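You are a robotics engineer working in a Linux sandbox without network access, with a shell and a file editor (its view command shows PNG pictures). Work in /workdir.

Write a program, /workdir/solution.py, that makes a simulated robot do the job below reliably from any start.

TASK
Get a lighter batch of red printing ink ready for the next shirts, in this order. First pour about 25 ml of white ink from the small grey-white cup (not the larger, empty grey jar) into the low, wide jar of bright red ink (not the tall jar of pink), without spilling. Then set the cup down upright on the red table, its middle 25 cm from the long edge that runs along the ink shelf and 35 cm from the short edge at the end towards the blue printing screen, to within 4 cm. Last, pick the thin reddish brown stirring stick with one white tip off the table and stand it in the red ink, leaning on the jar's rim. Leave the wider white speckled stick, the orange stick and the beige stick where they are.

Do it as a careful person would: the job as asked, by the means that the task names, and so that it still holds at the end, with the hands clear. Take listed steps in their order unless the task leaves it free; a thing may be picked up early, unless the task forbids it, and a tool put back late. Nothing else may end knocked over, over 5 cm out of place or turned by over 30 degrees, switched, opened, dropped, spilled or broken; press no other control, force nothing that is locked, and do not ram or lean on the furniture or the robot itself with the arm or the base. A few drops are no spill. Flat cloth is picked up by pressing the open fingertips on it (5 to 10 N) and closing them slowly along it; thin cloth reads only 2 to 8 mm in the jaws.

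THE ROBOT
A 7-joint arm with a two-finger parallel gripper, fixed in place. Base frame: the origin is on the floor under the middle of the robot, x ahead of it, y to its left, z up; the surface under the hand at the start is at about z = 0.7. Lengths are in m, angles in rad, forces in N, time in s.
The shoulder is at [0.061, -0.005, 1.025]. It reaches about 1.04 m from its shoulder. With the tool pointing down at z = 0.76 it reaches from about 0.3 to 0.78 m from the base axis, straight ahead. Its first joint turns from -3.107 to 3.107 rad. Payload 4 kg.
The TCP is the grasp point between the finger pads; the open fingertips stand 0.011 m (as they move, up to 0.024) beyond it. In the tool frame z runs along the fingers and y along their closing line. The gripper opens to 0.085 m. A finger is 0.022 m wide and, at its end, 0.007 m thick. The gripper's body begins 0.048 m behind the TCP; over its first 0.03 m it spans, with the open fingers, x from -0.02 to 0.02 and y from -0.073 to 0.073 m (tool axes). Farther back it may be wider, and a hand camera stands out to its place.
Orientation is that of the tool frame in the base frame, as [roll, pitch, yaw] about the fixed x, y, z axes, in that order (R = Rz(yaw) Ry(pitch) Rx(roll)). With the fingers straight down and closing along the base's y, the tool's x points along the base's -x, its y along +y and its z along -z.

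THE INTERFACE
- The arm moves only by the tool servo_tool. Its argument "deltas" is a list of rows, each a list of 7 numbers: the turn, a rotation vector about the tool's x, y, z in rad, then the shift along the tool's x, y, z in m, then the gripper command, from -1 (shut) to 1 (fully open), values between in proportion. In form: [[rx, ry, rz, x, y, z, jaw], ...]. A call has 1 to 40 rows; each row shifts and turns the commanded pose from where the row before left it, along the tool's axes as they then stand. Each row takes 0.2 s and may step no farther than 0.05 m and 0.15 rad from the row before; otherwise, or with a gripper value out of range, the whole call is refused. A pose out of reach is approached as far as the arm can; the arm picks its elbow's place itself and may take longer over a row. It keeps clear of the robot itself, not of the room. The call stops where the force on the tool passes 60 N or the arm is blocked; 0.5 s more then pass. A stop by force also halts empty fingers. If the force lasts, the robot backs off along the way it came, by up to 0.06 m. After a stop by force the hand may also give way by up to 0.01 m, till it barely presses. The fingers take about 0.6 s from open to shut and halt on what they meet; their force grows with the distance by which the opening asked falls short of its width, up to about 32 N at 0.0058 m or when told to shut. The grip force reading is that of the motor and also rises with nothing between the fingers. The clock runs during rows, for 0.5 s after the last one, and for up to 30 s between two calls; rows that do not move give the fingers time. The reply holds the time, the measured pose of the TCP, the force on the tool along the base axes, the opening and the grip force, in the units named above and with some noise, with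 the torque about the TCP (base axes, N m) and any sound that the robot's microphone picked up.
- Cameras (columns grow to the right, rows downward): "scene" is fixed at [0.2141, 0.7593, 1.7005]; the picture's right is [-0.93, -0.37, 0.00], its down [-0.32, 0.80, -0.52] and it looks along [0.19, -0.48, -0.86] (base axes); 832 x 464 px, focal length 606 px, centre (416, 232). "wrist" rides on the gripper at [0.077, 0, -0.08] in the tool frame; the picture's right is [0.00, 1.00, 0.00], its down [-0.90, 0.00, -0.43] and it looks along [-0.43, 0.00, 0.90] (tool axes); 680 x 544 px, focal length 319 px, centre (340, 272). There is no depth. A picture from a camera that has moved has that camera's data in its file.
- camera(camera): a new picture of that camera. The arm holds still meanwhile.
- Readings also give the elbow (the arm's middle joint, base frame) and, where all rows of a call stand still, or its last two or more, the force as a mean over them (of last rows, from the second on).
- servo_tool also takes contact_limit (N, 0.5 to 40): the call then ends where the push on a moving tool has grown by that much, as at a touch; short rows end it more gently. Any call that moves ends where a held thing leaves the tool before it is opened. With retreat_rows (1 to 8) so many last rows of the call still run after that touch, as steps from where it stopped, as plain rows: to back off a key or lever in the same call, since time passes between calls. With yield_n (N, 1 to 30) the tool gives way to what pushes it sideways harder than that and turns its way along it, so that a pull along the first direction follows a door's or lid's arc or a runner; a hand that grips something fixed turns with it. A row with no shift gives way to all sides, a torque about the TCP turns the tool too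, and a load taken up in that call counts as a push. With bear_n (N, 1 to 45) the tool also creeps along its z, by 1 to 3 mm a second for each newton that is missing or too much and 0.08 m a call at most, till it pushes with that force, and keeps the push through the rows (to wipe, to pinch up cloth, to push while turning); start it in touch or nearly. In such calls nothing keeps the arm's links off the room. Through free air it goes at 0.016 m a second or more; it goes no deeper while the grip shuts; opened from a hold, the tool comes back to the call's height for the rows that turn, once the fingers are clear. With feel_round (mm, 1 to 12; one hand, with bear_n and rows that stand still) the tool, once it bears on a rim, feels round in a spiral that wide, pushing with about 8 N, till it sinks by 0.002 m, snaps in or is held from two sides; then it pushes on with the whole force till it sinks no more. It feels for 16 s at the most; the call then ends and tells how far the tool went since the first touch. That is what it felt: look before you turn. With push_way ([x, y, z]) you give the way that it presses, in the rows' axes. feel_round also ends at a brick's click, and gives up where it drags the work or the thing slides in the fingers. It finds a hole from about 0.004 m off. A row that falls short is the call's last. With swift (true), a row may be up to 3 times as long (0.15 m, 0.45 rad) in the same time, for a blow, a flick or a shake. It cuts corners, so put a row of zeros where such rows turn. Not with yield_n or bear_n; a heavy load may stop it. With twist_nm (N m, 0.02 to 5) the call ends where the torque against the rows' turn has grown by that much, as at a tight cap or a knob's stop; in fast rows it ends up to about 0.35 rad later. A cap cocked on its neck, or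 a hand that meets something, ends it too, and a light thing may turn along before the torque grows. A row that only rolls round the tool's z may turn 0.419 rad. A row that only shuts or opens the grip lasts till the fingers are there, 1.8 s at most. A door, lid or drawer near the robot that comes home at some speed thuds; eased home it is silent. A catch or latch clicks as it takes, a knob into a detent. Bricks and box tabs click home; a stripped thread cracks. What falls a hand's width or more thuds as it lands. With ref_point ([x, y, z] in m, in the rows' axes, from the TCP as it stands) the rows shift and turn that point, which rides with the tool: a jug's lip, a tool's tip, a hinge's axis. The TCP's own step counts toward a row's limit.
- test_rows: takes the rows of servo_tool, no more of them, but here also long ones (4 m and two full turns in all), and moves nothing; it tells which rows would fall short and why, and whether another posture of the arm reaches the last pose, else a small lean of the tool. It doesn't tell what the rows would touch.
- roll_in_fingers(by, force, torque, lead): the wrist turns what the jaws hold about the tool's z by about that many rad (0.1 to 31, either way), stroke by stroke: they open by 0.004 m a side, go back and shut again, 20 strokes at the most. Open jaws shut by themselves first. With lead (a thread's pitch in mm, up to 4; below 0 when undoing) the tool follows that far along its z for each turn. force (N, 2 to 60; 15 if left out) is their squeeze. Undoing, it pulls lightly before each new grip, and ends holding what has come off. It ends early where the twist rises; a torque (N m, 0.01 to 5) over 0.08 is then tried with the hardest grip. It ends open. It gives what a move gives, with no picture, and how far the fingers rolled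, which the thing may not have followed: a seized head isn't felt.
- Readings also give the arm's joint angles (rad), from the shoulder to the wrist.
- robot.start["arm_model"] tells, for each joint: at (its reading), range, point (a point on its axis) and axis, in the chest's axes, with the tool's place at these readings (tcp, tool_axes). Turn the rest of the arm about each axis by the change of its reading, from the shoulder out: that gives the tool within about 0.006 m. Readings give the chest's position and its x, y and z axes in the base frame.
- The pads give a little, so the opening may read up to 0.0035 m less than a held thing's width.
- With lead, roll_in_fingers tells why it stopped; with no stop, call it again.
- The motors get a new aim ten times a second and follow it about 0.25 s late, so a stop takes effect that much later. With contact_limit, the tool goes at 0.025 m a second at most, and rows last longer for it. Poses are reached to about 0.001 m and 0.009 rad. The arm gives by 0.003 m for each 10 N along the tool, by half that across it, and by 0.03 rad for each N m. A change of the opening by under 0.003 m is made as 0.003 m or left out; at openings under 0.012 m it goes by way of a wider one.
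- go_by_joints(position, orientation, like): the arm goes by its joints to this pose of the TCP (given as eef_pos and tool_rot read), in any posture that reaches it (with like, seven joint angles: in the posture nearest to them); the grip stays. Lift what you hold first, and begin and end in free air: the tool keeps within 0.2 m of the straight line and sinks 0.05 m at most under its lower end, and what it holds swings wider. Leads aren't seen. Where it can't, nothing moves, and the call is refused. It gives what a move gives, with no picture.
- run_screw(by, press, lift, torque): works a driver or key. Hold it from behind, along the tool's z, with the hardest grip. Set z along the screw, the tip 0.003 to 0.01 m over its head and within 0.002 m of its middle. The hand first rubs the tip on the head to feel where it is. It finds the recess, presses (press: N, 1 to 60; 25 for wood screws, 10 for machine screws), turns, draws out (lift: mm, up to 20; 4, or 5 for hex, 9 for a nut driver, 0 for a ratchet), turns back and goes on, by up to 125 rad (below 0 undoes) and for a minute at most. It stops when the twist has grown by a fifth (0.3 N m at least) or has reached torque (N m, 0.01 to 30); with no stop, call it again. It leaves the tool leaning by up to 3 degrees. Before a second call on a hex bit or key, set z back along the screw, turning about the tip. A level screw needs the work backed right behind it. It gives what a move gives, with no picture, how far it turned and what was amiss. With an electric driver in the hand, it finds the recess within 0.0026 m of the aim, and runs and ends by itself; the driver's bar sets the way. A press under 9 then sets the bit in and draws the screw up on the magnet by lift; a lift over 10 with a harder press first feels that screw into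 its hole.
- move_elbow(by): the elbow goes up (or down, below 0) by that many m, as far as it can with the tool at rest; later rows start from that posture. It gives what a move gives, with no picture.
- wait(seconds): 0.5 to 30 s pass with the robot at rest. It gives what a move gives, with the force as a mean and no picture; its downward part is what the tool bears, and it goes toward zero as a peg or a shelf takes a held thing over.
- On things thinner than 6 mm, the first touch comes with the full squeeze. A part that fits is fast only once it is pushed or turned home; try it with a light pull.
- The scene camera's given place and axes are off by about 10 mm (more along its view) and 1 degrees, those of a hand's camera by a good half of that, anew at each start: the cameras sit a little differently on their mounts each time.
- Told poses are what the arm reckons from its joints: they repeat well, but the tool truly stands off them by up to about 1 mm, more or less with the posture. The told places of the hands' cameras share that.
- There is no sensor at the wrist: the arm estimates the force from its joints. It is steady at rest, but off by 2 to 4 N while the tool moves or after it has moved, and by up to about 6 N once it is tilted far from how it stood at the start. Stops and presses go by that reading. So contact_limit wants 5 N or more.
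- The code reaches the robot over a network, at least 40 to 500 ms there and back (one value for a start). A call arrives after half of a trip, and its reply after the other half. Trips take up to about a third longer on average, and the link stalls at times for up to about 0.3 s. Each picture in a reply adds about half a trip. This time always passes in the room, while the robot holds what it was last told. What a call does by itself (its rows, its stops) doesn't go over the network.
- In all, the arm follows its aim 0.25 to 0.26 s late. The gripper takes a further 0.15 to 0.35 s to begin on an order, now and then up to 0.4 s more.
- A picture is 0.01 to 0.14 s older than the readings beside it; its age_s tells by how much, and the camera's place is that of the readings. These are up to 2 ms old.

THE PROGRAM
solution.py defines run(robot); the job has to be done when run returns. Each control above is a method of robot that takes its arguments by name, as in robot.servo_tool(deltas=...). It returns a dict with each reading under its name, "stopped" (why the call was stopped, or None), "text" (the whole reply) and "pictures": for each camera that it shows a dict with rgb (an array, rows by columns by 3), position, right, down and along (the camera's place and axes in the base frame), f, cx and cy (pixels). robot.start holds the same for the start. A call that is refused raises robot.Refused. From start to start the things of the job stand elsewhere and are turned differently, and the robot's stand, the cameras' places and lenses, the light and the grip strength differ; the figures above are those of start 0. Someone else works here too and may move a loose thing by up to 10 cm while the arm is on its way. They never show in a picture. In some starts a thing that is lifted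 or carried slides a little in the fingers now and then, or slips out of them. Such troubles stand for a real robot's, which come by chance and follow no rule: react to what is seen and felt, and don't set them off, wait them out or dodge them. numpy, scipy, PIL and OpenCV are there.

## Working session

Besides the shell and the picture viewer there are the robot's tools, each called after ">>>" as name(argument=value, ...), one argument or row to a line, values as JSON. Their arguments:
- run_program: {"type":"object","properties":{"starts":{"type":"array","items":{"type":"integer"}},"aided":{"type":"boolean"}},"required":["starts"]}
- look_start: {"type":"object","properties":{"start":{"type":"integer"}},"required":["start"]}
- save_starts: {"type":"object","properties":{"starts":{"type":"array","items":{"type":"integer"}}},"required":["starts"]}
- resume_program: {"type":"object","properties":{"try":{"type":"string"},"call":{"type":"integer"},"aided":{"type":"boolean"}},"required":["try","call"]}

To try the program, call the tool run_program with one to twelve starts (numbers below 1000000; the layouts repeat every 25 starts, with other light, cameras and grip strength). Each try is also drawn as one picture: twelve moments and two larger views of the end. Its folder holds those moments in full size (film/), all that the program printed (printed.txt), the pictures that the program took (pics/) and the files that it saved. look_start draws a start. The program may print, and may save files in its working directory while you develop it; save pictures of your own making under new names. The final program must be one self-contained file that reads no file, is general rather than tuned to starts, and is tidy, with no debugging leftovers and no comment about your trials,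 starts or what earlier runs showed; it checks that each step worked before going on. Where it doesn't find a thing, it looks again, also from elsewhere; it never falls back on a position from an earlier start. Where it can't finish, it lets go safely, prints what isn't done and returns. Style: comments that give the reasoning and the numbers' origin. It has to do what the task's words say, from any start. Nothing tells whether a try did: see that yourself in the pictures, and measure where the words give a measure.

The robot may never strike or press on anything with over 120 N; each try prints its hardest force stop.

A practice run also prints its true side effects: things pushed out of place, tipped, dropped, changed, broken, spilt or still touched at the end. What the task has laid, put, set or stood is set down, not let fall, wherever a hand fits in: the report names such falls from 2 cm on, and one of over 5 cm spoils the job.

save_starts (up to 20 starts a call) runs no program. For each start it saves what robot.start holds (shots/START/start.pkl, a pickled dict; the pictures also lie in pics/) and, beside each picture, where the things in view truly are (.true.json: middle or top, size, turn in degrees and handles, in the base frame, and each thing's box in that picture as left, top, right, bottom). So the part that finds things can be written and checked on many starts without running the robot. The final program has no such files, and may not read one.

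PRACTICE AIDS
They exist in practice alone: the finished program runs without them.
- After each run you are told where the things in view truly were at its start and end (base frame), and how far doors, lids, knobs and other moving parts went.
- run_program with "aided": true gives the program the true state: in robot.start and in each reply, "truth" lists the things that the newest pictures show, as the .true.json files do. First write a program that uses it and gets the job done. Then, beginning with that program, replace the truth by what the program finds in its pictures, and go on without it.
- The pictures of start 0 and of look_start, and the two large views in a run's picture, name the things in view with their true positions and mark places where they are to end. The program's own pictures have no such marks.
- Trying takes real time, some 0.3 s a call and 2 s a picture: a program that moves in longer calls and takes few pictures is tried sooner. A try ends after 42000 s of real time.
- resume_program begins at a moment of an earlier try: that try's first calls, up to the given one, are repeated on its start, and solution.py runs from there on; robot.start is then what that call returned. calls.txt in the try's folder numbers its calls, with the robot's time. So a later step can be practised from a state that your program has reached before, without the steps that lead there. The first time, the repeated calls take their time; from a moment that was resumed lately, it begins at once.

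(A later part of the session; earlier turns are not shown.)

View /workdir/v/m.png

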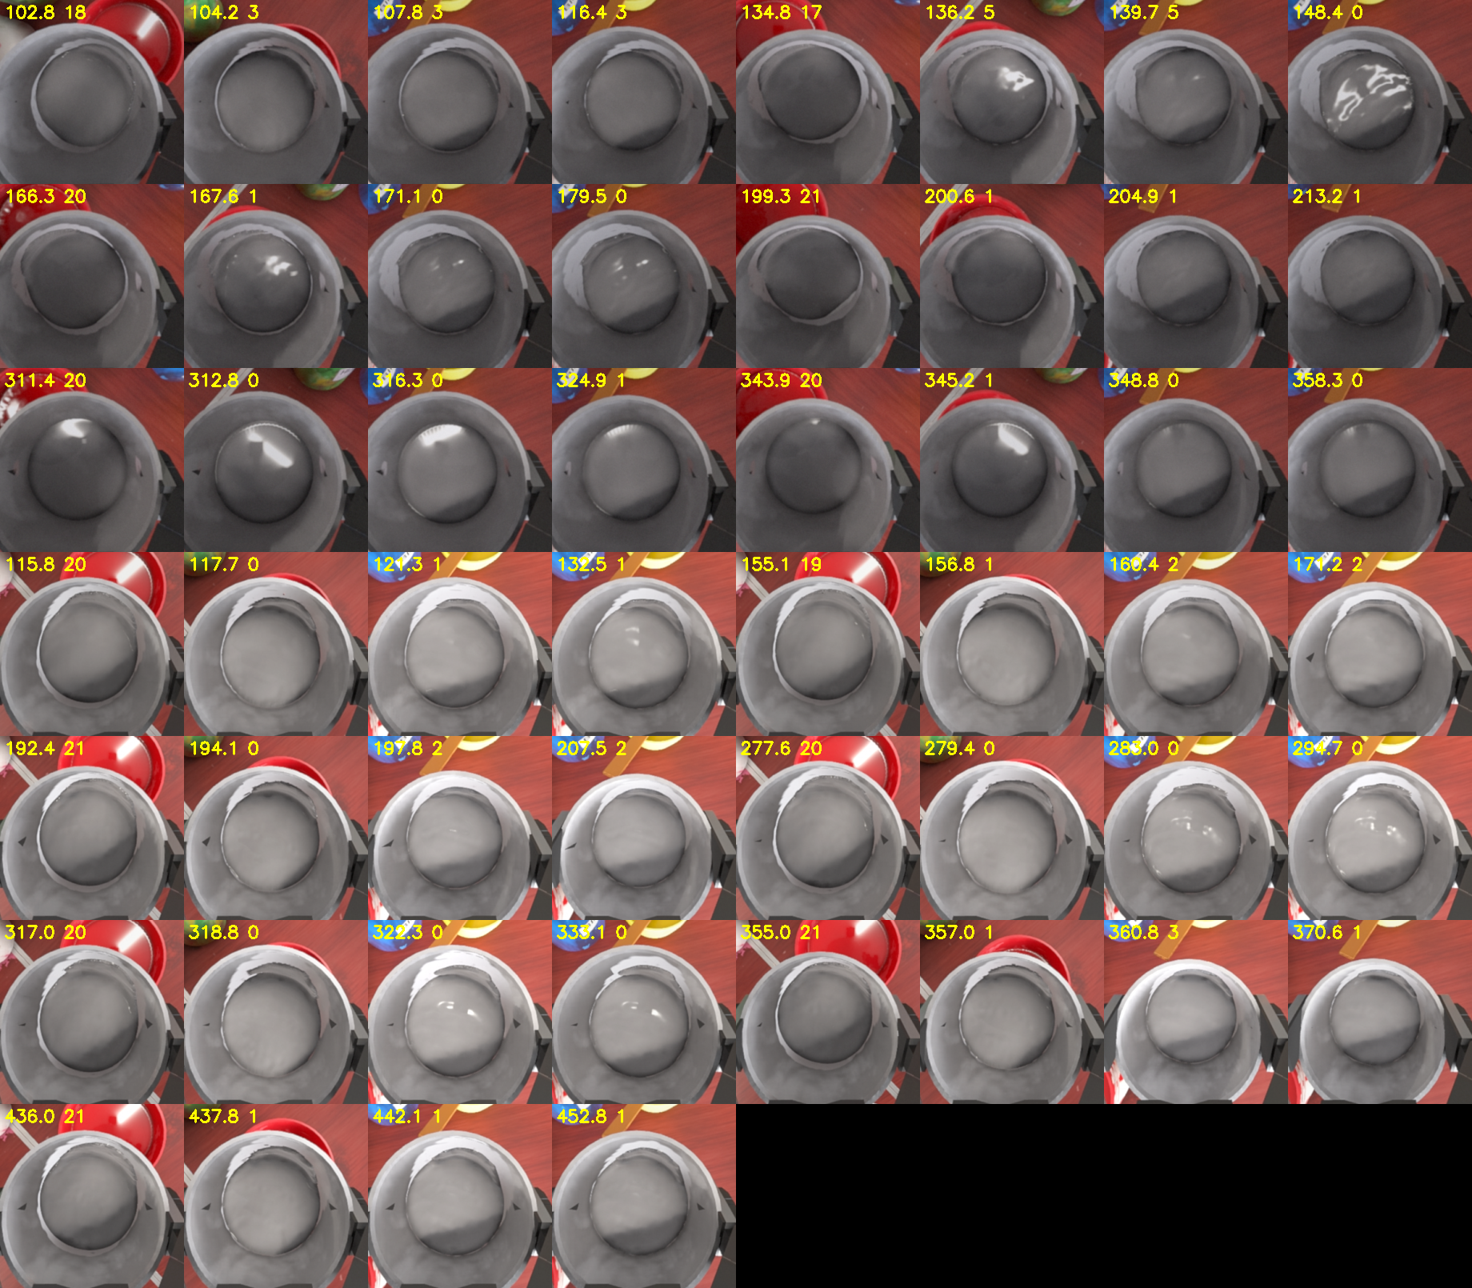

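```bash
cd /workdir && wc -l src/*.py && cat src/a_head.py src/b_view.py
```

```text
  121 src/a_head.py
  307 src/b_view.py
  256 src/c_sense.py
  127 src/d_arm.py
  602 src/e_job.py
 1413 total
"""Pour 25 ml of white ink into the red ink, set the cup down, stand the stick in the jar.

All things are found with the hand camera. Its mounting error is solved for from several
views of the two rims, because the open jaws clear the cup by only 2 mm a side.
Lengths are in m, in the base frame, unless a name or comment says otherwise.
"""
from collections import namedtuple
from copy import copy
from functools import cached_property

import cv2
import numpy as np
from scipy import ndimage
from scipy.optimize import least_squares
from scipy.spatial.transform import Rotation

rad = np.radians
UP = np.array([0.0, 0.0, 1.0])

# From the task's words.
TABLE_Z = 0.70
DOSE_ML = 25.0
FROM_SHELF_EDGE = 0.25
FROM_SCREEN_EDGE = 0.35

# The things' own measures: outer radius of the rim and its height over the table.
Vessel = namedtuple("Vessel", "name radius height")
CUP = Vessel("cup", 0.041, 0.094)
JAR = Vessel("red jar", 0.057, 0.085)
CUP_BORE = 0.0385          # inner radius
JAR_BORE = 0.053           # inner radius at the rim
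JAR_FLOOR = 0.004          # inner floor over the table
CUP_DEPTH = 0.09           # inner floor under the rim
STICK_LENGTH = 0.215
STICK_TIP = 0.085          # length of its white part
STICK_WIDTH = 0.011
STICK_TIP_WIDTH = 0.0112   # with the paint
STICK_THICKNESS = 0.004
TABLE_TRIM = 0.012         # pale metal strip round the red top
TABLE_HANDLE = 0.013       # the carrying handle widens the outline at a short edge

Pose = namedtuple("Pose", "place axes")      # axes: a frame's x, y and z as columns


class Retry(Exception):
    """A step went wrong in a way that a fresh look and another go may mend."""


class GiveUp(Exception):
    """A step cannot be finished; the message says why."""


def unit(vector):
    return vector / np.linalg.norm(vector)


def heading(angle):
    """Level unit vectors at these angles from the base's x."""
    return np.stack([np.cos(angle), np.sin(angle), np.zeros_like(angle, float)], -1)


def bearing(vector):
    return np.arctan2(vector[1], vector[0])


def wrap(angle):
    return (angle + np.pi) % (2 * np.pi) - np.pi


def at_height(point, z):
    return np.array([point[0], point[1], z])


def level_distance(a, b):
    return np.hypot(a[0] - b[0], a[1] - b[1])


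def tool_axes(way, lean):
    """Tool axes with the camera's side towards `way`, the fingers swung that way by `lean`."""
    x = np.cos(lean) * heading(way) + np.sin(lean) * UP
    z = np.sin(lean) * heading(way) - np.cos(lean) * UP
    return np.column_stack([x, np.cross(z, x), z])


def way_of(tool):
    """The bearing of the camera's side, however the tool leans."""
    return bearing(tool.axes[:, 1]) + np.pi / 2


def turn(rotation_vector):
    return Rotation.from_rotvec(rotation_vector).as_matrix()


def tipped(towards, angle):
    """The turn that tips an upright thing over towards this bearing."""
    return turn(angle * heading(towards + np.pi / 2))


def shifted(pose, shift):
    return Pose(pose.place + shift, pose.axes)


def raised(pose, z):
    return Pose(at_height(pose.place, max(pose.place[2], z)), pose.axes)


def relative(pose, frame):
    """`pose` as seen from `frame`."""
    return Pose((pose.place - frame.place) @ frame.axes, frame.axes.T @ pose.axes)


def between(poses, step, angle):
    """The path through these poses, after the first, in steps of at most this length and angle."""
    path = []
    for start, end in zip(poses, poses[1:]):
        shift = end.place - start.place
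        twist = Rotation.from_matrix(end.axes @ start.axes.T).as_rotvec()
        count = int(max(np.linalg.norm(shift) / step, np.linalg.norm(twist) / angle) - 1e-6) + 1
        path += [Pose(start.place + share * shift, turn(share * twist) @ start.axes)
                 for share in np.arange(1, count + 1) / count]
    return path
# ---------------------------------------------------------------- pictures

class View:
    """One picture with its camera. `mount` is the camera's error (shift and turn in its own
    axes); hand views share one array, so a better estimate improves the earlier ones too."""

    def __init__(self, picture, mount):
        self.rgb = np.asarray(picture["rgb"], np.float32)
        self.told_place = np.array(picture["position"], float)
        axes = np.column_stack([picture["right"], picture["down"], picture["along"]])
        self.told_axes = Rotation.from_matrix(axes).as_matrix()
        self.focal = picture["f"]
        self.middle = np.array([picture["cx"], picture["cy"]]) - 0.5
        self.mount = mount
        self.open = np.ones(self.rgb.shape[:2], np.float32)   # 0 where the hand is in the way

    def pose(self, mount=None):
        mount = self.mount if mount is None else mount
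        return (self.told_place + self.told_axes @ mount[:3],
                self.told_axes @ Rotation.from_rotvec(mount[3:]).as_matrix())

    def seen_from(self, frame):
        """The same picture, with its camera's place given in this frame."""
        other = copy(self)
        other.told_place, other.told_axes = relative(Pose(self.told_place, self.told_axes), frame)
        return other

    def project(self, points):
        place, axes = self.pose()
        local = (points - place) @ axes
        return self.middle + self.focal * local[..., :2] / np.maximum(local[..., 2:], 1e-3)

    def rays(self, pixels, mount=None):
        place, axes = self.pose(mount)
        flat = (pixels - self.middle) / self.focal
        return place, np.concatenate([flat, np.ones_like(flat[..., :1])], -1) @ axes.T

    def cast(self, pixels, z, mount=None):
        """Where these pixels' rays meet the level plane at height z."""
        place, rays = self.rays(pixels, mount)
        return place + rays * (z - place[2]) / np.minimum(rays[..., 2:], -1e-3)

    def sample(self, image, points):
        """The image at a two-dimensional array of points; 0 outside the picture."""
        pixels = np.clip(self.project(points), -9, 9999).astype(np.float32)
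        return cv2.remap(image, pixels, None, cv2.INTER_LINEAR)

    def sees(self, points):
        return self.sample(self.open, points) > 0.99

    def hide(self, points):
        """Mark the outline of these points as covered."""
        pixels = np.clip(self.project(points), -3000, 3000).astype(np.int32)
        cv2.fillConvexPoly(self.open, cv2.convexHull(pixels), 0)

    @cached_property
    def tints(self):
        """Redness and yellowness as logarithms of colour ratios, which shade leaves alone."""
        red, green, blue = np.log(cv2.GaussianBlur(self.rgb, (0, 0), 0.7) + 1).transpose(2, 0, 1)
        return red - (green + blue) / 2, green - blue

    def table_mask(self):
        # The red top has redness 0.6 to 1.25 (less in glare) and yellowness near 0.13 of that.
        # Red ink is far redder, pink has negative yellowness, wood and orange have much more.
        redness, yellowness = self.tints
        excess = yellowness - 0.13 * redness
        mask = (redness > 0.35) & (redness < 1.45) & (excess > -0.1) & (excess < 0.2)
        return (mask & (self.rgb[..., 0] > 40)).astype(np.float32)


def level_grid(middle, half, cell, z, axes=np.eye(3)):
    """Points of a level grid; its first index runs along axes[0], its second along axes[1]."""
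    first, second = (np.arange(-h, h + cell / 2, cell) for h in np.broadcast_to(half, 2))
    return at_height(middle, z) + first[:, None, None] * axes[0] + second[None, :, None] * axes[1]


def disk(radius):
    return cv2.getStructuringElement(cv2.MORPH_ELLIPSE, (2 * radius + 1, 2 * radius + 1))


def correlate(image, kernel):
    return cv2.filter2D(image.astype(np.float32), -1, kernel.astype(np.float32),
                        borderType=cv2.BORDER_CONSTANT)


# ---------------------------------------------------------------- the table

class Table:
    """The red top as a rectangle. axes[0] runs along it, axes[1] across it away from the robot."""

    def __init__(self, views):
        cell = 0.005
        grid = level_grid(np.zeros(2), 1.3, cell, TABLE_Z)
        red, outline = np.zeros((2, *grid.shape[:2]), bool)
        for view in views:
            # In one picture the trim parts the top from other reddish things, which are
            # narrower than 7 cm or cover less than 20 by 20 cm.
            mask = (view.sample(view.table_mask(), grid) > 0.5).astype(np.uint8)
            labels, _ = ndimage.label(cv2.morphologyEx(mask, cv2.MORPH_OPEN, disk(7)))
            top = (labels > 0) & (np.bincount(labels.ravel())[labels] * cell ** 2 > 0.04)
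            red |= top
            outline |= top & ~ndimage.binary_erosion(top) & ndimage.binary_erosion(view.sees(grid), disk(3))
        if not red.any():
            raise Retry("the red table is not in view")
        points = grid[red]

        def sharpness(angle):
            """Seen along the table's edges, the outline's points pile up."""
            offsets = grid[outline] @ heading(angle + np.array([0, np.pi / 2])).T
            piles = [np.histogram(each, np.arange(-2, 2, 0.001))[0].astype(float) for each in offsets.T]
            return (ndimage.gaussian_filter1d(piles, 4) ** 2).sum()

        def spans(angle):
            low, high = np.percentile(points @ heading(angle + np.array([0, np.pi / 2])).T,
                                      [0.2, 99.8], axis=0)
            return low - TABLE_TRIM, high + TABLE_TRIM

        angle = max(rad(np.arange(0, 90, 0.25)), key=sharpness)
        low, high = spans(angle)
        if (high - low)[1] > (high - low)[0]:
            angle += np.pi / 2
        if points.mean(0) @ heading(angle + np.pi / 2) < 0:
            angle += np.pi
        low, high = spans(angle)
        self.axes = heading(angle + np.array([0, np.pi / 2]))
        self.middle = at_height((low + high) / 2 @ self.axes, TABLE_Z)
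        self.half = (high - low) / 2
        self.direction = bearing(np.median(points, axis=0))

    def point(self, along, across):
        return self.middle + along * self.axes[0] + across * self.axes[1]

    def settle_edge(self, views, axis, side):
        """Move one edge to where red gives way to the pale trim; False if no view shows that."""
        outward, sideways = side * self.axes[axis], self.axes[1 - axis]
        cell, reach = 0.002, 0.12
        grid = level_grid(self.middle + self.half[axis] * outward,
                          (reach, self.half[1 - axis] - 0.06), cell, TABLE_Z, (outward, sideways))
        steps = np.zeros(grid.shape[:2], bool)
        for view in views:
            red = view.sample(view.table_mask(), grid) > 0.5
            pale = view.sees(grid) & (view.sample(view.tints[0], grid) < 0.25)
            green = view.sample(view.rgb[..., 1], grid)
            steps[3:-2] |= red[:-5] & red[2:-3] & ~red[3:-2] & pale[5:] & (green[5:] > 1.3 * green[:-5])
        length = ndimage.maximum_filter1d(steps, 3, axis=0).sum(1) * cell
        if length.max() < 0.15:        # a jar's outline never runs straight for that long
            return False
        shift = length.argmax() * cell - reach + TABLE_TRIM
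        self.half[axis] += shift / 2
        self.middle = self.middle + outward * shift / 2
        return True

    def screen_end(self, views):
        """+1 or -1: the end of axes[0] with the printing screen, a large even patch of sky
        blue (the blue jar is darker, the floor greyer, the rags are ragged); 0 if unseen."""
        best, end = 0, 0
        for view in views:
            redness, yellowness = view.tints
            green = cv2.GaussianBlur(view.rgb[..., 1], (0, 0), 1)
            rough = cv2.blur(abs(green - cv2.GaussianBlur(green, (0, 0), 2)), (7, 7))
            blue = (redness < -0.17) & (redness > -0.8) & (yellowness < -0.02) & (yellowness > -0.4)
            blue = (blue & (green > 70) & (rough < 0.015 * green)).astype(np.uint8)
            labels, count = ndimage.label(cv2.morphologyEx(blue, cv2.MORPH_OPEN, disk(5)))
            for label in range(1, count + 1):
                pixels = np.argwhere(labels == label)[:, ::-1]
                along = (view.cast(pixels.mean(0), TABLE_Z) - self.middle) @ self.axes[0]
                if len(pixels) > max(best, 600) and abs(along) > self.half[0]:
                    best, end = len(pixels), int(np.sign(along))
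        return end


# ---------------------------------------------------------------- rims

def rim_scores(view, vessel, grid, cell):
    """For each grid point, how well the vessel's mouth fits there (0 to 1), and the share of
    its rim that is in sight. It needs edges along a ring of its radius, and its colour inside."""
    patch = np.log(view.sample(view.rgb, grid) + 30)
    seen = cv2.erode(view.sees(grid).astype(np.uint8), disk(1))
    first, second = (ndimage.gaussian_filter(patch, (1, 1, 0), order=order)
                     for order in ((1, 0, 0), (0, 1, 0)))
    # Doubling the edge's angle makes light-to-dark and dark-to-light count alike.
    twice = ((first + 1j * second) ** 2).sum(-1) / ((first ** 2 + second ** 2).sum(-1) + 0.03 ** 2)
    reach = int(vessel.radius / cell) + 3
    steps = np.arange(-reach, reach + 1) * cell
    offsets = steps[:, None] + 1j * steps[None]
    ring = np.exp(-0.5 * ((abs(offsets) - vessel.radius) / 0.0015) ** 2)
    ring /= ring.sum()
    share = correlate(seen, ring)
    edges = (correlate(twice.real * seen, ring * np.cos(2 * np.angle(offsets)))
             + correlate(twice.imag * seen, ring * np.sin(2 * np.angle(offsets))))

    inside = abs(offsets) < vessel.radius - 0.004

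    def part(colour):
        return (correlate(view.sample(colour.astype(np.float32), grid) * seen, inside)
                / (correlate(seen, inside) + 1))

    redness, yellowness = view.tints
    if vessel is CUP:
        colour = part((abs(redness) < 0.2) & (abs(yellowness) < 0.15) & (view.rgb[..., 1] > 45)) ** 2
    else:
        # Glare and white ink may bleach much of the red ink. The jar's inner wall has a
        # redness over 2.1, which nothing in the pink jar reaches.
        red = yellowness < 0.12
        colour = (np.minimum(part(red & (redness > 1.2)) / 0.35, 1)
                  * np.minimum(0.4 + part(red & (redness > 2.1)) / 0.1, 1))
    return np.clip(edges, 0, 1) / np.maximum(share, 0.5) * colour, share


def rim_candidates(views, vessel, middle, half, axes=np.eye(3)):
    """Likely places of the rim's middle, best first. Only at its true height do views agree."""
    cell = 0.002
    grid = level_grid(middle, np.add(half, vessel.radius), cell, TABLE_Z + vessel.height, axes)
    total, weight = 0, 0.3
    for view in views:
        score, share = rim_scores(view, vessel, grid, cell)
        # Until the camera's mounting error is known, views may disagree by about 1 cm.
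        slack = disk(5 if len(views) > 1 else 0)
        total, weight = total + cv2.dilate(score, slack) * (share > 0.6), weight + (share > 0.6)
    score = cv2.GaussianBlur((total / weight).astype(np.float32), (0, 0), 2 if len(views) > 1 else 0.5)
    peaks = np.argwhere((score == ndimage.maximum_filter(score, 41)) & (score > 0.15))
    return [(score[i, j], grid[i, j]) for i, j in sorted(peaks, key=lambda p: -score[tuple(p)])[:3]]


def rim_contrast(view, vessel):
    """An image in which the rim is brighter than whatever lies behind it."""
    red, green, blue = view.rgb.transpose(2, 0, 1)
    return (green + blue) / 2 if vessel is CUP else red - green / 2


def strongest_fall(view, image, points):
    """Along each row of points, the pixel where the image falls most steeply, and how steeply."""
    fall = -ndimage.gaussian_filter1d(view.sample(image, points), 3, axis=1, order=1)
    index = fall.argmax(1)
    rows = np.arange(len(points))
    return view.project(points[rows, index]), fall[rows, index]


Rim = namedtuple("Rim", "view pixels middle radius")


def trace_rim(view, vessel, guess):
    """Fit the rim's outer edge near `guess`, at its height; None if no clean circle is there."""
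    circle = np.array([guess[0], guess[1], vessel.radius])
    for width in (0.006, 0.003):
        middle = at_height(circle, guess[2])
        outward = heading(rad(np.arange(0, 360, 3.0)))
        # Where the camera looks at the outer wall, the rim has no clean outline.
        outward = outward[outward @ (view.pose()[0] - middle) < vessel.radius + 0.01]
        points = middle + (circle[2] + np.linspace(-width, width, 61))[:, None] * outward[:, None]
        points = points[view.sees(points).all(1)]
        if len(points) < 35:
            return None
        pixels, _ = strongest_fall(view, rim_contrast(view, vessel), points)
        found = view.cast(pixels, guess[2])[:, :2]

        def misses(c):
            return np.append(np.linalg.norm(found - c[:2], axis=1) - c[2], c[2] - vessel.radius)

        circle = least_squares(misses, circle, loss="cauchy", f_scale=0.0005).x
    good = abs(misses(circle)[:-1]) < 0.0008
    if good.mean() < 0.6 or abs(circle[2] / vessel.radius - 1) > 0.1:
        return None
    return Rim(view, pixels[good], at_height(circle, guess[2]), circle[2])


def find_rim(view, vessel, near, half=0.13):
    """The rim within `half` of `near`; the default covers a thing that was moved by 10 cm."""
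    for score, place in rim_candidates([view], vessel, near, half):
        rim = trace_rim(view, vessel, at_height(place, near[2])) if score > 0.25 else None
        if rim:
            return rim
    return None


def solve_mount(sightings):
    """The hand camera's mounting error, from each vessel's rims as seen from several sides.
    Returns it, and for each vessel its rim's middle and the median miss of each sighting."""
    def misses(x):
        return {vessel: [np.linalg.norm((rim.view.cast(rim.pixels, c[2], x[:6]) - c[:3])[:, :2], axis=1) - c[3]
                         for rim in rims]
                for (vessel, rims), c in zip(sightings.items(), x[6:].reshape(-1, 4))}

    start = np.concatenate([np.zeros(6)] + [[*rims[-1].middle[:2], TABLE_Z + vessel.height, vessel.radius]
                                            for vessel, rims in sightings.items()])
    # The told error is some 6 mm and 0.6 degrees; an edge point is good to about 0.4 mm.
    spread = np.array([0.006] * 3 + [0.012] * 3 + [1, 1, 0.0003, 0.001] * len(sightings))
    x = least_squares(lambda x: np.concatenate(sum(misses(x).values(), []) + [0.0004 * (x - start) / spread]),
                      start, loss="soft_l1", f_scale=0.0004, x_scale=0.001).x
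    return (x[:6], dict(zip(sightings, x[6:].reshape(-1, 4)[:, :3])),
            {vessel: [np.median(abs(m)) for m in each] for vessel, each in misses(x).items()})


def hide_hand(view, place, axes, opening):
    """Mark the fingers and the palm in a hand view, from the gripper's told measures."""
    def box(half_x, ys, z):
        return [(x, y, z) for x in (-half_x, half_x) for y in ys]

    tip = 0.026 - 0.15 * opening
    parts = [box(0.023, (-0.075, 0.075), -0.046) + box(0.023, (-0.075, 0.075), -0.06)]
    for side in (-1, 1):
        parts.append(box(0.013, side * (opening / 2 + np.array([-0.002, 0.01])), tip)
                     + box(0.021, side * (opening / 2 + np.array([-0.008, 0.035])), -0.04))
    for part in parts:
        view.hide(place + np.array(part) @ axes.T)
```

```bash
cd /workdir && cat src/c_sense.py
```

```text
# ---------------------------------------------------------------- the held cup and its ink

# A cup that is held at a tilt for DRAIN_TIME keeps a certain volume, however full it was. That
# is 110 ml at `tilt`, and 1 ml less for each `per_ml` more. Plain geometry gives 63 degrees
# and 0.16; ink heaps up behind the lip, the more so if it is a paste that films the wall.
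Ink = namedtuple("Ink", "tilt per_ml")
PASTE = Ink(rad(76.9), rad(0.227))
RUNNY = Ink(rad(70.8), rad(0.17))
DRAIN_TIME = 10.0
ML_PER_DEPTH = 1e6 * np.pi * CUP_BORE ** 2
RING_DEPTH = 0.086         # the dark ring round the bare floor begins this far under the rim


def circle_through(view, pixels, radius, middle, free=np.eye(3)):
    """Move a level circle's middle along the `free` directions until most of these pixels lie
    on it. Returns the middle and the share of the pixels that do."""
    def misses(shift):
        trial = middle + shift @ free
        return np.linalg.norm((view.cast(pixels, trial[2]) - trial)[:, :2], axis=1) - radius

    shift = np.zeros(len(free))
    for slack in (0.001, 0.0002):
        shift = least_squares(misses, shift, loss="cauchy", f_scale=slack, x_scale=0.001).x
    return middle + shift @ free, np.mean(abs(misses(shift)) < 0.0004)


def held_rim(view, up):
    """The middle of the rim, in a view from the cup's reckoned frame; None if unclear. The palm
    hides its rear, and ink its lowest part. It has a strong outer edge and a faint inner one."""
    image = np.log(cv2.GaussianBlur(view.rgb, (0, 0), 0.7) + 30)
    outward = heading(rad(np.arange(-140, 141, 3.0)))
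    outward = outward[outward @ up > -0.8]
    middles = np.mgrid[-16:17, -4:5, -32:9:2].reshape(3, -1).T * 0.0005
    score = 0
    for radius, contrast in ((CUP.radius, 0.4), (CUP_BORE, 0.1)):
        inside, outside = (view.sample(image, middles[:, None] + (radius + offset) * outward)
                           for offset in (-0.0006, 0.0006))
        score += np.tanh(np.linalg.norm(outside - inside, axis=-1) / contrast).mean(1)
    middle = middles[score.argmax()]
    points = middle + (CUP.radius + np.linspace(-0.0015, 0.0015, 31))[:, None] * outward[:, None]
    slope = ndimage.gaussian_filter1d(view.sample(view.rgb, points), 3, axis=1, order=1)
    edge = points[np.arange(len(points)), np.linalg.norm(slope, axis=-1).argmax(1)]
    middle, fit = circle_through(view, view.project(edge), CUP.radius, middle)
    return middle if fit > 0.5 else None


def wall_ends(view, rim, bearings):
    """Going down the cup's inner wall at these bearings: the pixels of the first sharp edge, and
    whether the picture turns brighter there. Shading changes slowly, so a median takes it out."""
    outward, deep = heading(bearings), rim - 0.06 * UP
    start = view.cast(view.project(rim + CUP_BORE * outward - 0.025 * UP), deep[2])
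    steps = (deep + 0.02 * outward - start) / 240
    points = start[:, None] + np.arange(240)[:, None] * steps[:, None]
    image = view.sample(cv2.GaussianBlur(view.rgb.mean(-1), (0, 0), 0.8), points)
    slope = np.gradient(ndimage.gaussian_filter(image, 1.5), axis=1) / (image + 20)
    slope = (slope - ndimage.median_filter(slope, (1, 41))) / np.linalg.norm(steps, axis=1)[:, None]
    edges = (abs(slope) == ndimage.maximum_filter1d(abs(slope), 7)) & (abs(slope) > 60)     # 6 % a mm
    first = np.arange(len(edges)), edges.argmax(1)
    return view.project(points[first]), slope[first][edges.any(1)] > 0


def ink_level(view, rim, up):
    """The middle of the ink's surface in the upright cup, and its ml; Nones if unclear."""
    pixels, _ = wall_ends(view, rim, rad(np.arange(0, 360, 1.0)))
    middle, fit = circle_through(view, pixels, CUP_BORE, rim - 0.06 * UP)
    return (middle, ML_PER_DEPTH * (CUP_DEPTH - rim[2] + middle[2])) if fit > 0.6 else (None, None)


def ink_mark(view, rim, up, fill):
    """The middle of a circle on the tipped cup's upper wall, and the kind of ink. A paste leaves
    a bright film up to its old level; runny ink bares a dark ring round the floor."""
    pixels, brighter = wall_ends(view, rim, bearing(up) + rad(np.arange(-45, 46, 1.0)))
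    ink = PASTE if 2 * brighter.sum() > len(brighter) else RUNNY
    depth = CUP_DEPTH - fill / ML_PER_DEPTH if ink is PASTE else RING_DEPTH
    middle, fit = circle_through(view, pixels, CUP_BORE, rim - depth * UP, np.eye(3)[:1])
    return (middle, ink) if fit > 0.3 else (None, None)


def seat_of_cup(view, cup, inner_circle):
    """The held cup's true frame, from its reckoned one, and what else `inner_circle` tells.
    The rim gives its place; a circle deep inside, how far it has swung between the pads."""
    for _ in range(3):
        local, up = view.seen_from(cup), UP @ cup.axes
        rim = held_rim(local, up)
        if rim is None:
            return None, None
        inner, finding = inner_circle(local, rim, up)
        swing = 0 if inner is None else np.arctan2(inner[0] - rim[0], rim[2] - inner[2])
        cup = Pose(cup.place + cup.axes @ rim, cup.axes @ turn([0, -swing, 0]))
        if abs(swing) < rad(0.5):
            break
    return cup, finding


def white_share(view, rim):
    """How much of the jar's mouth shows white ink. Red ink has a redness near 2, white near 0."""
    grid = level_grid(rim, JAR_BORE, 0.001, rim[2])
    mouth = (np.linalg.norm(grid - rim, axis=-1) < JAR_BORE - 0.008) & view.sees(grid)
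    return (mouth & (view.sample(view.tints[0], grid) < 1)).sum() / (mouth.sum() + 1)


def jar_match(view, rim):
    """How well the jar's mouth fits this place, where too little of it is in sight for a circle:
    the share of ink red just inside the rim, less that just outside. The table is less red."""
    outward = heading(rad(np.arange(0, 360, 3.0)))
    rings = rim + np.array([JAR_BORE - 0.005, JAR.radius + 0.008])[:, None, None] * outward
    seen = view.sees(rings)
    inside, outside = ((view.sample(view.tints[0], rings) > 1.3) & seen).sum(1) / (seen.sum(1) + 1)
    return inside - outside


# ---------------------------------------------------------------- the stick

# Foot near the far wall, shaft on the near rim: 0.12 m of the stick lie inside the jar, which
# is more than half, so it rests. The grip has to be outside of the jar.
STICK_FOOT = 0.036
STICK_SLOPE = np.arctan2(JAR.height - JAR_FLOOR, STICK_FOOT + JAR_BORE)
STICK_GRIP = 0.16          # from the end of the white tip
STICK_PIVOT = STICK_GRIP + 0.011       # it sags about the pads' rear edge


def strip_contrast(view, starts, ends):
    """For each strip from start to end, how much more green it reflects than its two sides
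    (a log ratio), and its redness. The reddish brown wood is twice as green as the table."""
    starts, ends = np.atleast_2d(starts, ends)
    points = starts[:, None] + np.linspace(0, 1, 25)[:, None] * (ends - starts)[:, None]
    across = np.cross(ends - starts, UP)[:, None]
    across *= STICK_WIDTH / np.linalg.norm(across, axis=-1, keepdims=True)
    green = np.log(cv2.GaussianBlur(view.rgb[..., 1], (0, 0), 0.7) + 10)
    left, inner_left, inner_right, right = (view.sample(green, points + share * across)
                                            for share in (-0.85, -0.2, 0.2, 0.85))
    contrast = np.minimum(inner_left, inner_right) - np.maximum(left, right)
    return (np.median(contrast * view.sees(points), axis=1),
            np.median(view.sample(view.tints[0], points), axis=1))


def looks_brown(contrast, redness):
    return (contrast > 0.12) & (redness > 0.3) & (redness < 1.1)


def find_stick(view, middle, half, axes=np.eye(3)):
    """The stick lying on the table, as a frame at the end of its white tip with x pointing out
    of that end; None if unseen. The speckled stick is twice as wide and has no brown part."""
    cell, top = 0.001, TABLE_Z + STICK_THICKNESS
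    grid = level_grid(middle, half, cell, top, axes)
    green = view.sample(view.rgb[..., 1], grid)
    pale = (green > 120) & (view.sample(view.tints[0], grid) < 0.22) & view.sees(grid)
    labels, _ = ndimage.label(pale)
    for label, box in enumerate(ndimage.find_objects(labels), 1):
        points = grid[box][labels[box] == label]
        if not 0.5 < len(points) * cell ** 2 / (STICK_TIP * STICK_WIDTH) < 1.5:
            continue
        centre = points.mean(0)
        line = np.linalg.eigh(np.cov(points.T))[1][:, -1]
        if abs(np.ptp(points @ line) - STICK_TIP) > 0.012:
            continue
        for way in (bearing(line), bearing(-line)):
            tip = centre + np.ptp(points @ line) / 2 * heading(way)
            # The brown part has to carry on behind the white; it also sharpens the direction.
            ways = way + rad(np.arange(-4, 4.1, 0.25))
            contrast, redness = strip_contrast(view, centre - 0.05 * heading(ways),
                                               centre - 0.14 * heading(ways))
            if looks_brown(contrast, redness).any():
                way = np.average(ways, weights=np.maximum(contrast - contrast.max() / 2, 0))
                return Pose(at_height(tip, TABLE_Z), turn(way * UP))
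    return None


def stick_lies_at(view, stick):
    """Whether the stick lies within about 7 mm of this frame, judged by the piece that the
    camera sees from just over the grip: where the brown wood turns white."""
    ahead = stick.axes[:, 0]
    marks = (stick.place - STICK_TIP * ahead + STICK_THICKNESS * UP
             + np.linspace(-0.005, 0.005, 11)[:, None] * stick.axes[:, 1])
    brown = looks_brown(*strip_contrast(view, marks - 0.003 * ahead, marks - 0.011 * ahead))
    contrast, redness = strip_contrast(view, marks + 0.003 * ahead, marks + 0.011 * ahead)
    return bool((brown & (contrast > 0.5) & (redness < 0.22)).any())


def stick_sag(view):
    """How far the held stick has pivoted down between the pads, in a view from its reckoned frame;
    0 if unclear. Its white part looks the narrower, the farther it has sunk from the camera."""
    cell, marks = 0.0001, np.array([0.013 - STICK_TIP, 0])
    green = view.sample(view.rgb[..., 1], level_grid(marks, (0.007, 0.01), cell, STICK_THICKNESS))
    slope = ndimage.gaussian_filter1d(green, 5, axis=1, order=1)
    low, width, high = np.percentile(slope.argmin(1) - slope.argmax(1), [25, 50, 75]) * cell
    if high - low > 0.0006 or not 0.7 < width / STICK_TIP_WIDTH < 1.15:
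        return 0.0
    sunk = (view.pose()[0][2] - STICK_THICKNESS) * (STICK_TIP_WIDTH / width - 1)
    return np.arctan2(sunk, marks[0] + STICK_PIVOT)


def stick_leans_in(view, rim, way):
    """Whether the stick, its foot towards `way`, rises from the ink, covers the jar's red wall and
    goes on over the rim. Beside it there may be glare inside, and anything at all outside."""
    side, skew = (a.ravel() for a in np.meshgrid(way + np.pi + rad(np.arange(-30, 31, 1.0)),
                                                 rad(np.arange(-30, 31, 2.0))))
    rest = rim + JAR_BORE * heading(side) + STICK_THICKNESS * UP
    rising = np.cos(STICK_SLOPE) * heading(side + skew) + np.sin(STICK_SLOPE) * UP
    inside, on_wall, outside = (strip_contrast(view, rest + start * rising, rest + end * rising)
                                for start, end in ((-0.03, -0.01), (-0.008, 0.002), (0.005, 0.06)))
    return bool((looks_brown(1, inside[1]) & looks_brown(*on_wall)
                 & looks_brown(abs(outside[0]), outside[1])).any())


# ---------------------------------------------------------------- free space

class Room:
    """How far points are from the things on the table. A spot is free if some picture shows
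    the red top behind it."""

    CELL = 0.01
    TALLEST = 0.25

    def __init__(self, table, views, left_out):
        flat = level_grid(table.middle, table.half + 0.15, self.CELL, TABLE_Z, table.axes)
        levels = np.arange(45)
        spots = flat.reshape(-1, 1, 3) + self.CELL * levels[:, None] * UP
        free = np.tile(levels * self.CELL >= self.TALLEST, (len(spots), 1))
        for view in views:
            red = cv2.medianBlur((view.table_mask() > 0).astype(np.uint8), 5)
            margin = view.sample(cv2.distanceTransform(red, cv2.DIST_L2, 3), spots)
            place, axes = view.pose()
            free |= margin * ((spots - place) @ axes[:, 2]) / view.focal > self.CELL / 2
        taken = ~free.reshape(*flat.shape[:2], -1)
        for middle, radius in left_out:
            taken[np.linalg.norm((flat - middle)[..., :2], axis=-1) < radius + 0.02] = False
        offsets = (flat - table.middle) @ table.axes.T
        taken &= (abs(offsets) < table.half - 0.02).all(-1)[..., None]

        # No picture clears the space right over a thing's middle, so each thing gets the
        # height of the lowest quarter of its columns. Jars widen by a cell on the way up.
        columns = np.logical_and.accumulate(taken, axis=2).sum(2)
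        things, count = ndimage.label(ndimage.binary_opening(columns > 0, disk(2)))
        tops = np.array([0] + [np.percentile(columns[things == n], 25) for n in range(1, count + 1)])
        solid = levels < ndimage.grey_dilation(tops[things], size=3)[..., None]

        # Sticks lean up to 7 cm out of jars; they hang together with them, lower than 15 cm.
        tall = solid[..., 8]
        near = ndimage.binary_dilation(tall, disk(7))[..., None] & (levels > 5) & (levels < 15)
        solid = ndimage.binary_propagation(solid & tall[..., None], np.ones((3, 3, 3)), taken & near) | solid
        solid[offsets[..., 1] > table.half[1]] = True        # the shelf's side
        self.distance = ndimage.distance_transform_edt(~solid) * self.CELL
        self.corner, self.axes = flat[0, 0], np.vstack([table.axes, UP])

    def gap(self, points):
        cells = (points - self.corner) @ self.axes.T / self.CELL
        return ndimage.map_coordinates(self.distance, np.moveaxis(cells, -1, 0), order=1,
                                       mode="nearest")


def vessel_gap(points, vessel, rim):
    beside = np.linalg.norm((points - rim)[..., :2], axis=-1) - vessel.radius
    return np.hypot(np.maximum(beside, 0), np.maximum(points[..., 2] - rim[2], 0))
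```

```bash
cd /workdir && cat src/d_arm.py
```

```text
# ---------------------------------------------------------------- the arm

# The hand, its camera and the wrist as balls (x, y, z, radius) in the tool's frame.
HAND = np.array(
    [(x, side * y, z, r) for side in (-1, 1) for x, y, z, r in (
        (0, 0.047, 0, 0.013), (0, 0.048, -0.018, 0.014), (0, 0.054, -0.04, 0.02),
        (0, 0.05, -0.065, 0.025), (0.058, 0.028, -0.16, 0.03))]
    + [(0, 0, -0.08, 0.036), (0, 0, -0.115, 0.042), (0.08, 0, -0.09, 0.033), (0.055, 0, -0.125, 0.03)]
    + [(0, 0, z, 0.05) for z in (-0.16, -0.21, -0.26, -0.31)])
CAMERA = np.array([0.077, 0, -0.08])
CAMERA_LEAN = rad(25.5)        # the camera looks straight down when the tool leans by this much
FULL_OPENING = 0.085


class Arm:
    """Moves the tool along poses of the base frame, and takes the hand's pictures."""

    def __init__(self, robot):
        self.robot = robot
        self.jaw = 1.0
        self.mount = np.zeros(6)
        self.read(robot.start)
        model, chest = robot.start["arm_model"], np.array(robot.start["chest position"])
        points = np.array(model["point"])
        self.shoulder = chest + points[1]
        self.hand_length = np.linalg.norm(points[5] - model["tcp"])

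    def read(self, reply):
        self.reply = reply
        self.pose = Pose(np.array(reply["eef_pos"]),
                         Rotation.from_euler("xyz", reply["tool_rot"]).as_matrix())
        self.opening = reply["gripper_width"]
        return reply

    def rows(self, poses, step, angle, start=None):
        """Rows through these poses, from the measured pose unless `start` tells the commanded one."""
        path = [start or self.pose] + between([start or self.pose, *poses], step, angle)
        steps = [relative(end, start) for start, end in zip(path, path[1:])]
        return [[*Rotation.from_matrix(s.axes).as_rotvec().tolist(), *s.place.tolist(), self.jaw]
                for s in steps]

    def run_rows(self, rows, **options):
        """Why the rows ended early; None if they all ran."""
        for first in range(0, len(rows), 40):
            reply = self.read(self.robot.servo_tool(deltas=rows[first:first + 40], **options))
            if reply["stopped"] or "out of reach" in reply["text"]:
                return reply["stopped"] or "out of reach"
        return None

    def move(self, poses, step=0.02, angle=0.1, start=None):
        """Move through free air; a row of 0.2 s covers `step` and `angle` at the most."""
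        reason = self.run_rows(self.rows(poses, step, angle, start))
        if reason:
            raise Retry(f"the arm did not get there ({reason})")

    def feel(self, poses, force=10, step=0.005):
        """Move slowly, and stop at a touch; True if there was one. The force reading wanders
        by up to 4 N while the arm moves, so the limit has to lie above that."""
        reason = self.run_rows(self.rows(poses, step, 0.05), contact_limit=force)
        if reason and "force" not in reason:
            raise Retry(f"the arm did not get there ({reason})")
        return bool(reason)

    def rise(self, z):
        """Straight up to this height, or as far as the arm reaches."""
        if self.pose.place[2] < z - 0.005:
            self.run_rows(self.rows([raised(self.pose, z)], 0.02, 0.1))

    def reaches(self, poses):
        rows = self.rows(poses, 1.0, 0.6)
        try:
            return "every row is in reach" in self.robot.test_rows(deltas=rows)["text"]
        except self.robot.Refused:
            return False

    def stretch(self, poses):
        """How far the wrist leaves the range in which the elbow is comfortably bent."""
        spans = np.array([np.linalg.norm(p.place - self.hand_length * p.axes[:, 2] - self.shoulder)
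                          for p in poses])
        return max(0, spans.max() - 0.66, 0.33 - spans.min())

    def sweep(self, start, end):
        """Poses from `start` to `end` on an arc round the base. The hand turns so that its
        camera passes on the far side, because the last joint's stop lies on the near side."""
        azimuths = np.array([bearing(start.place), bearing(end.place)])
        azimuths[1] = azimuths[0] + wrap(azimuths[1] - azimuths[0])
        ways = np.array([way_of(start), way_of(end)])
        wound = np.array([np.clip(self.reply["joint angles"][6], -1, 1), 0])
        swing = np.diff(azimuths + wound + wrap(ways - azimuths - wound))[0]
        around = azimuths[1] - azimuths[0]
        unswung = Pose(turn(-around * UP) @ end.place, turn(-swing * UP) @ end.axes)
        rest = Rotation.from_matrix(unswung.axes @ start.axes.T).as_rotvec()
        count = int(max(abs(swing), abs(around), np.linalg.norm(rest)) / 0.5) + 1
        return [Pose(turn(s * around * UP) @ (start.place + s * (unswung.place - start.place)),
                     turn(s * swing * UP) @ turn(s * rest) @ start.axes)
                for s in np.arange(count + 1) / count]

    def jump(self, pose):
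        """Go to `pose` by the joints, with the elbow up and the wrist unwound; False if the arm
        cannot. The tool may sink by 5 cm on the way, so this is for high over the table."""
        azimuth = bearing(pose.place)
        like = [azimuth, 0.3, 0, 1.5, 0, 1.1, wrap(way_of(pose) - azimuth)]
        try:
            reply = self.robot.go_by_joints(
                position=pose.place.tolist(), like=np.array(like).tolist(),
                orientation=Rotation.from_matrix(pose.axes).as_euler("xyz").tolist())
        except self.robot.Refused:
            return False
        return not self.read(reply)["stopped"]

    def grip(self, opening):
        self.jaw = 2 * opening / FULL_OPENING - 1
        self.run_rows([[0] * 6 + [self.jaw]])
        self.wait(0.5)

    def wait(self, seconds):
        return self.read(self.robot.wait(seconds=seconds))

    def view(self, picture):
        view = View(picture, self.mount)
        hide_hand(view, *self.pose, self.opening)
        return view

    def look(self):
        return self.view(self.robot.camera(camera="wrist")["pictures"]["wrist"])
```

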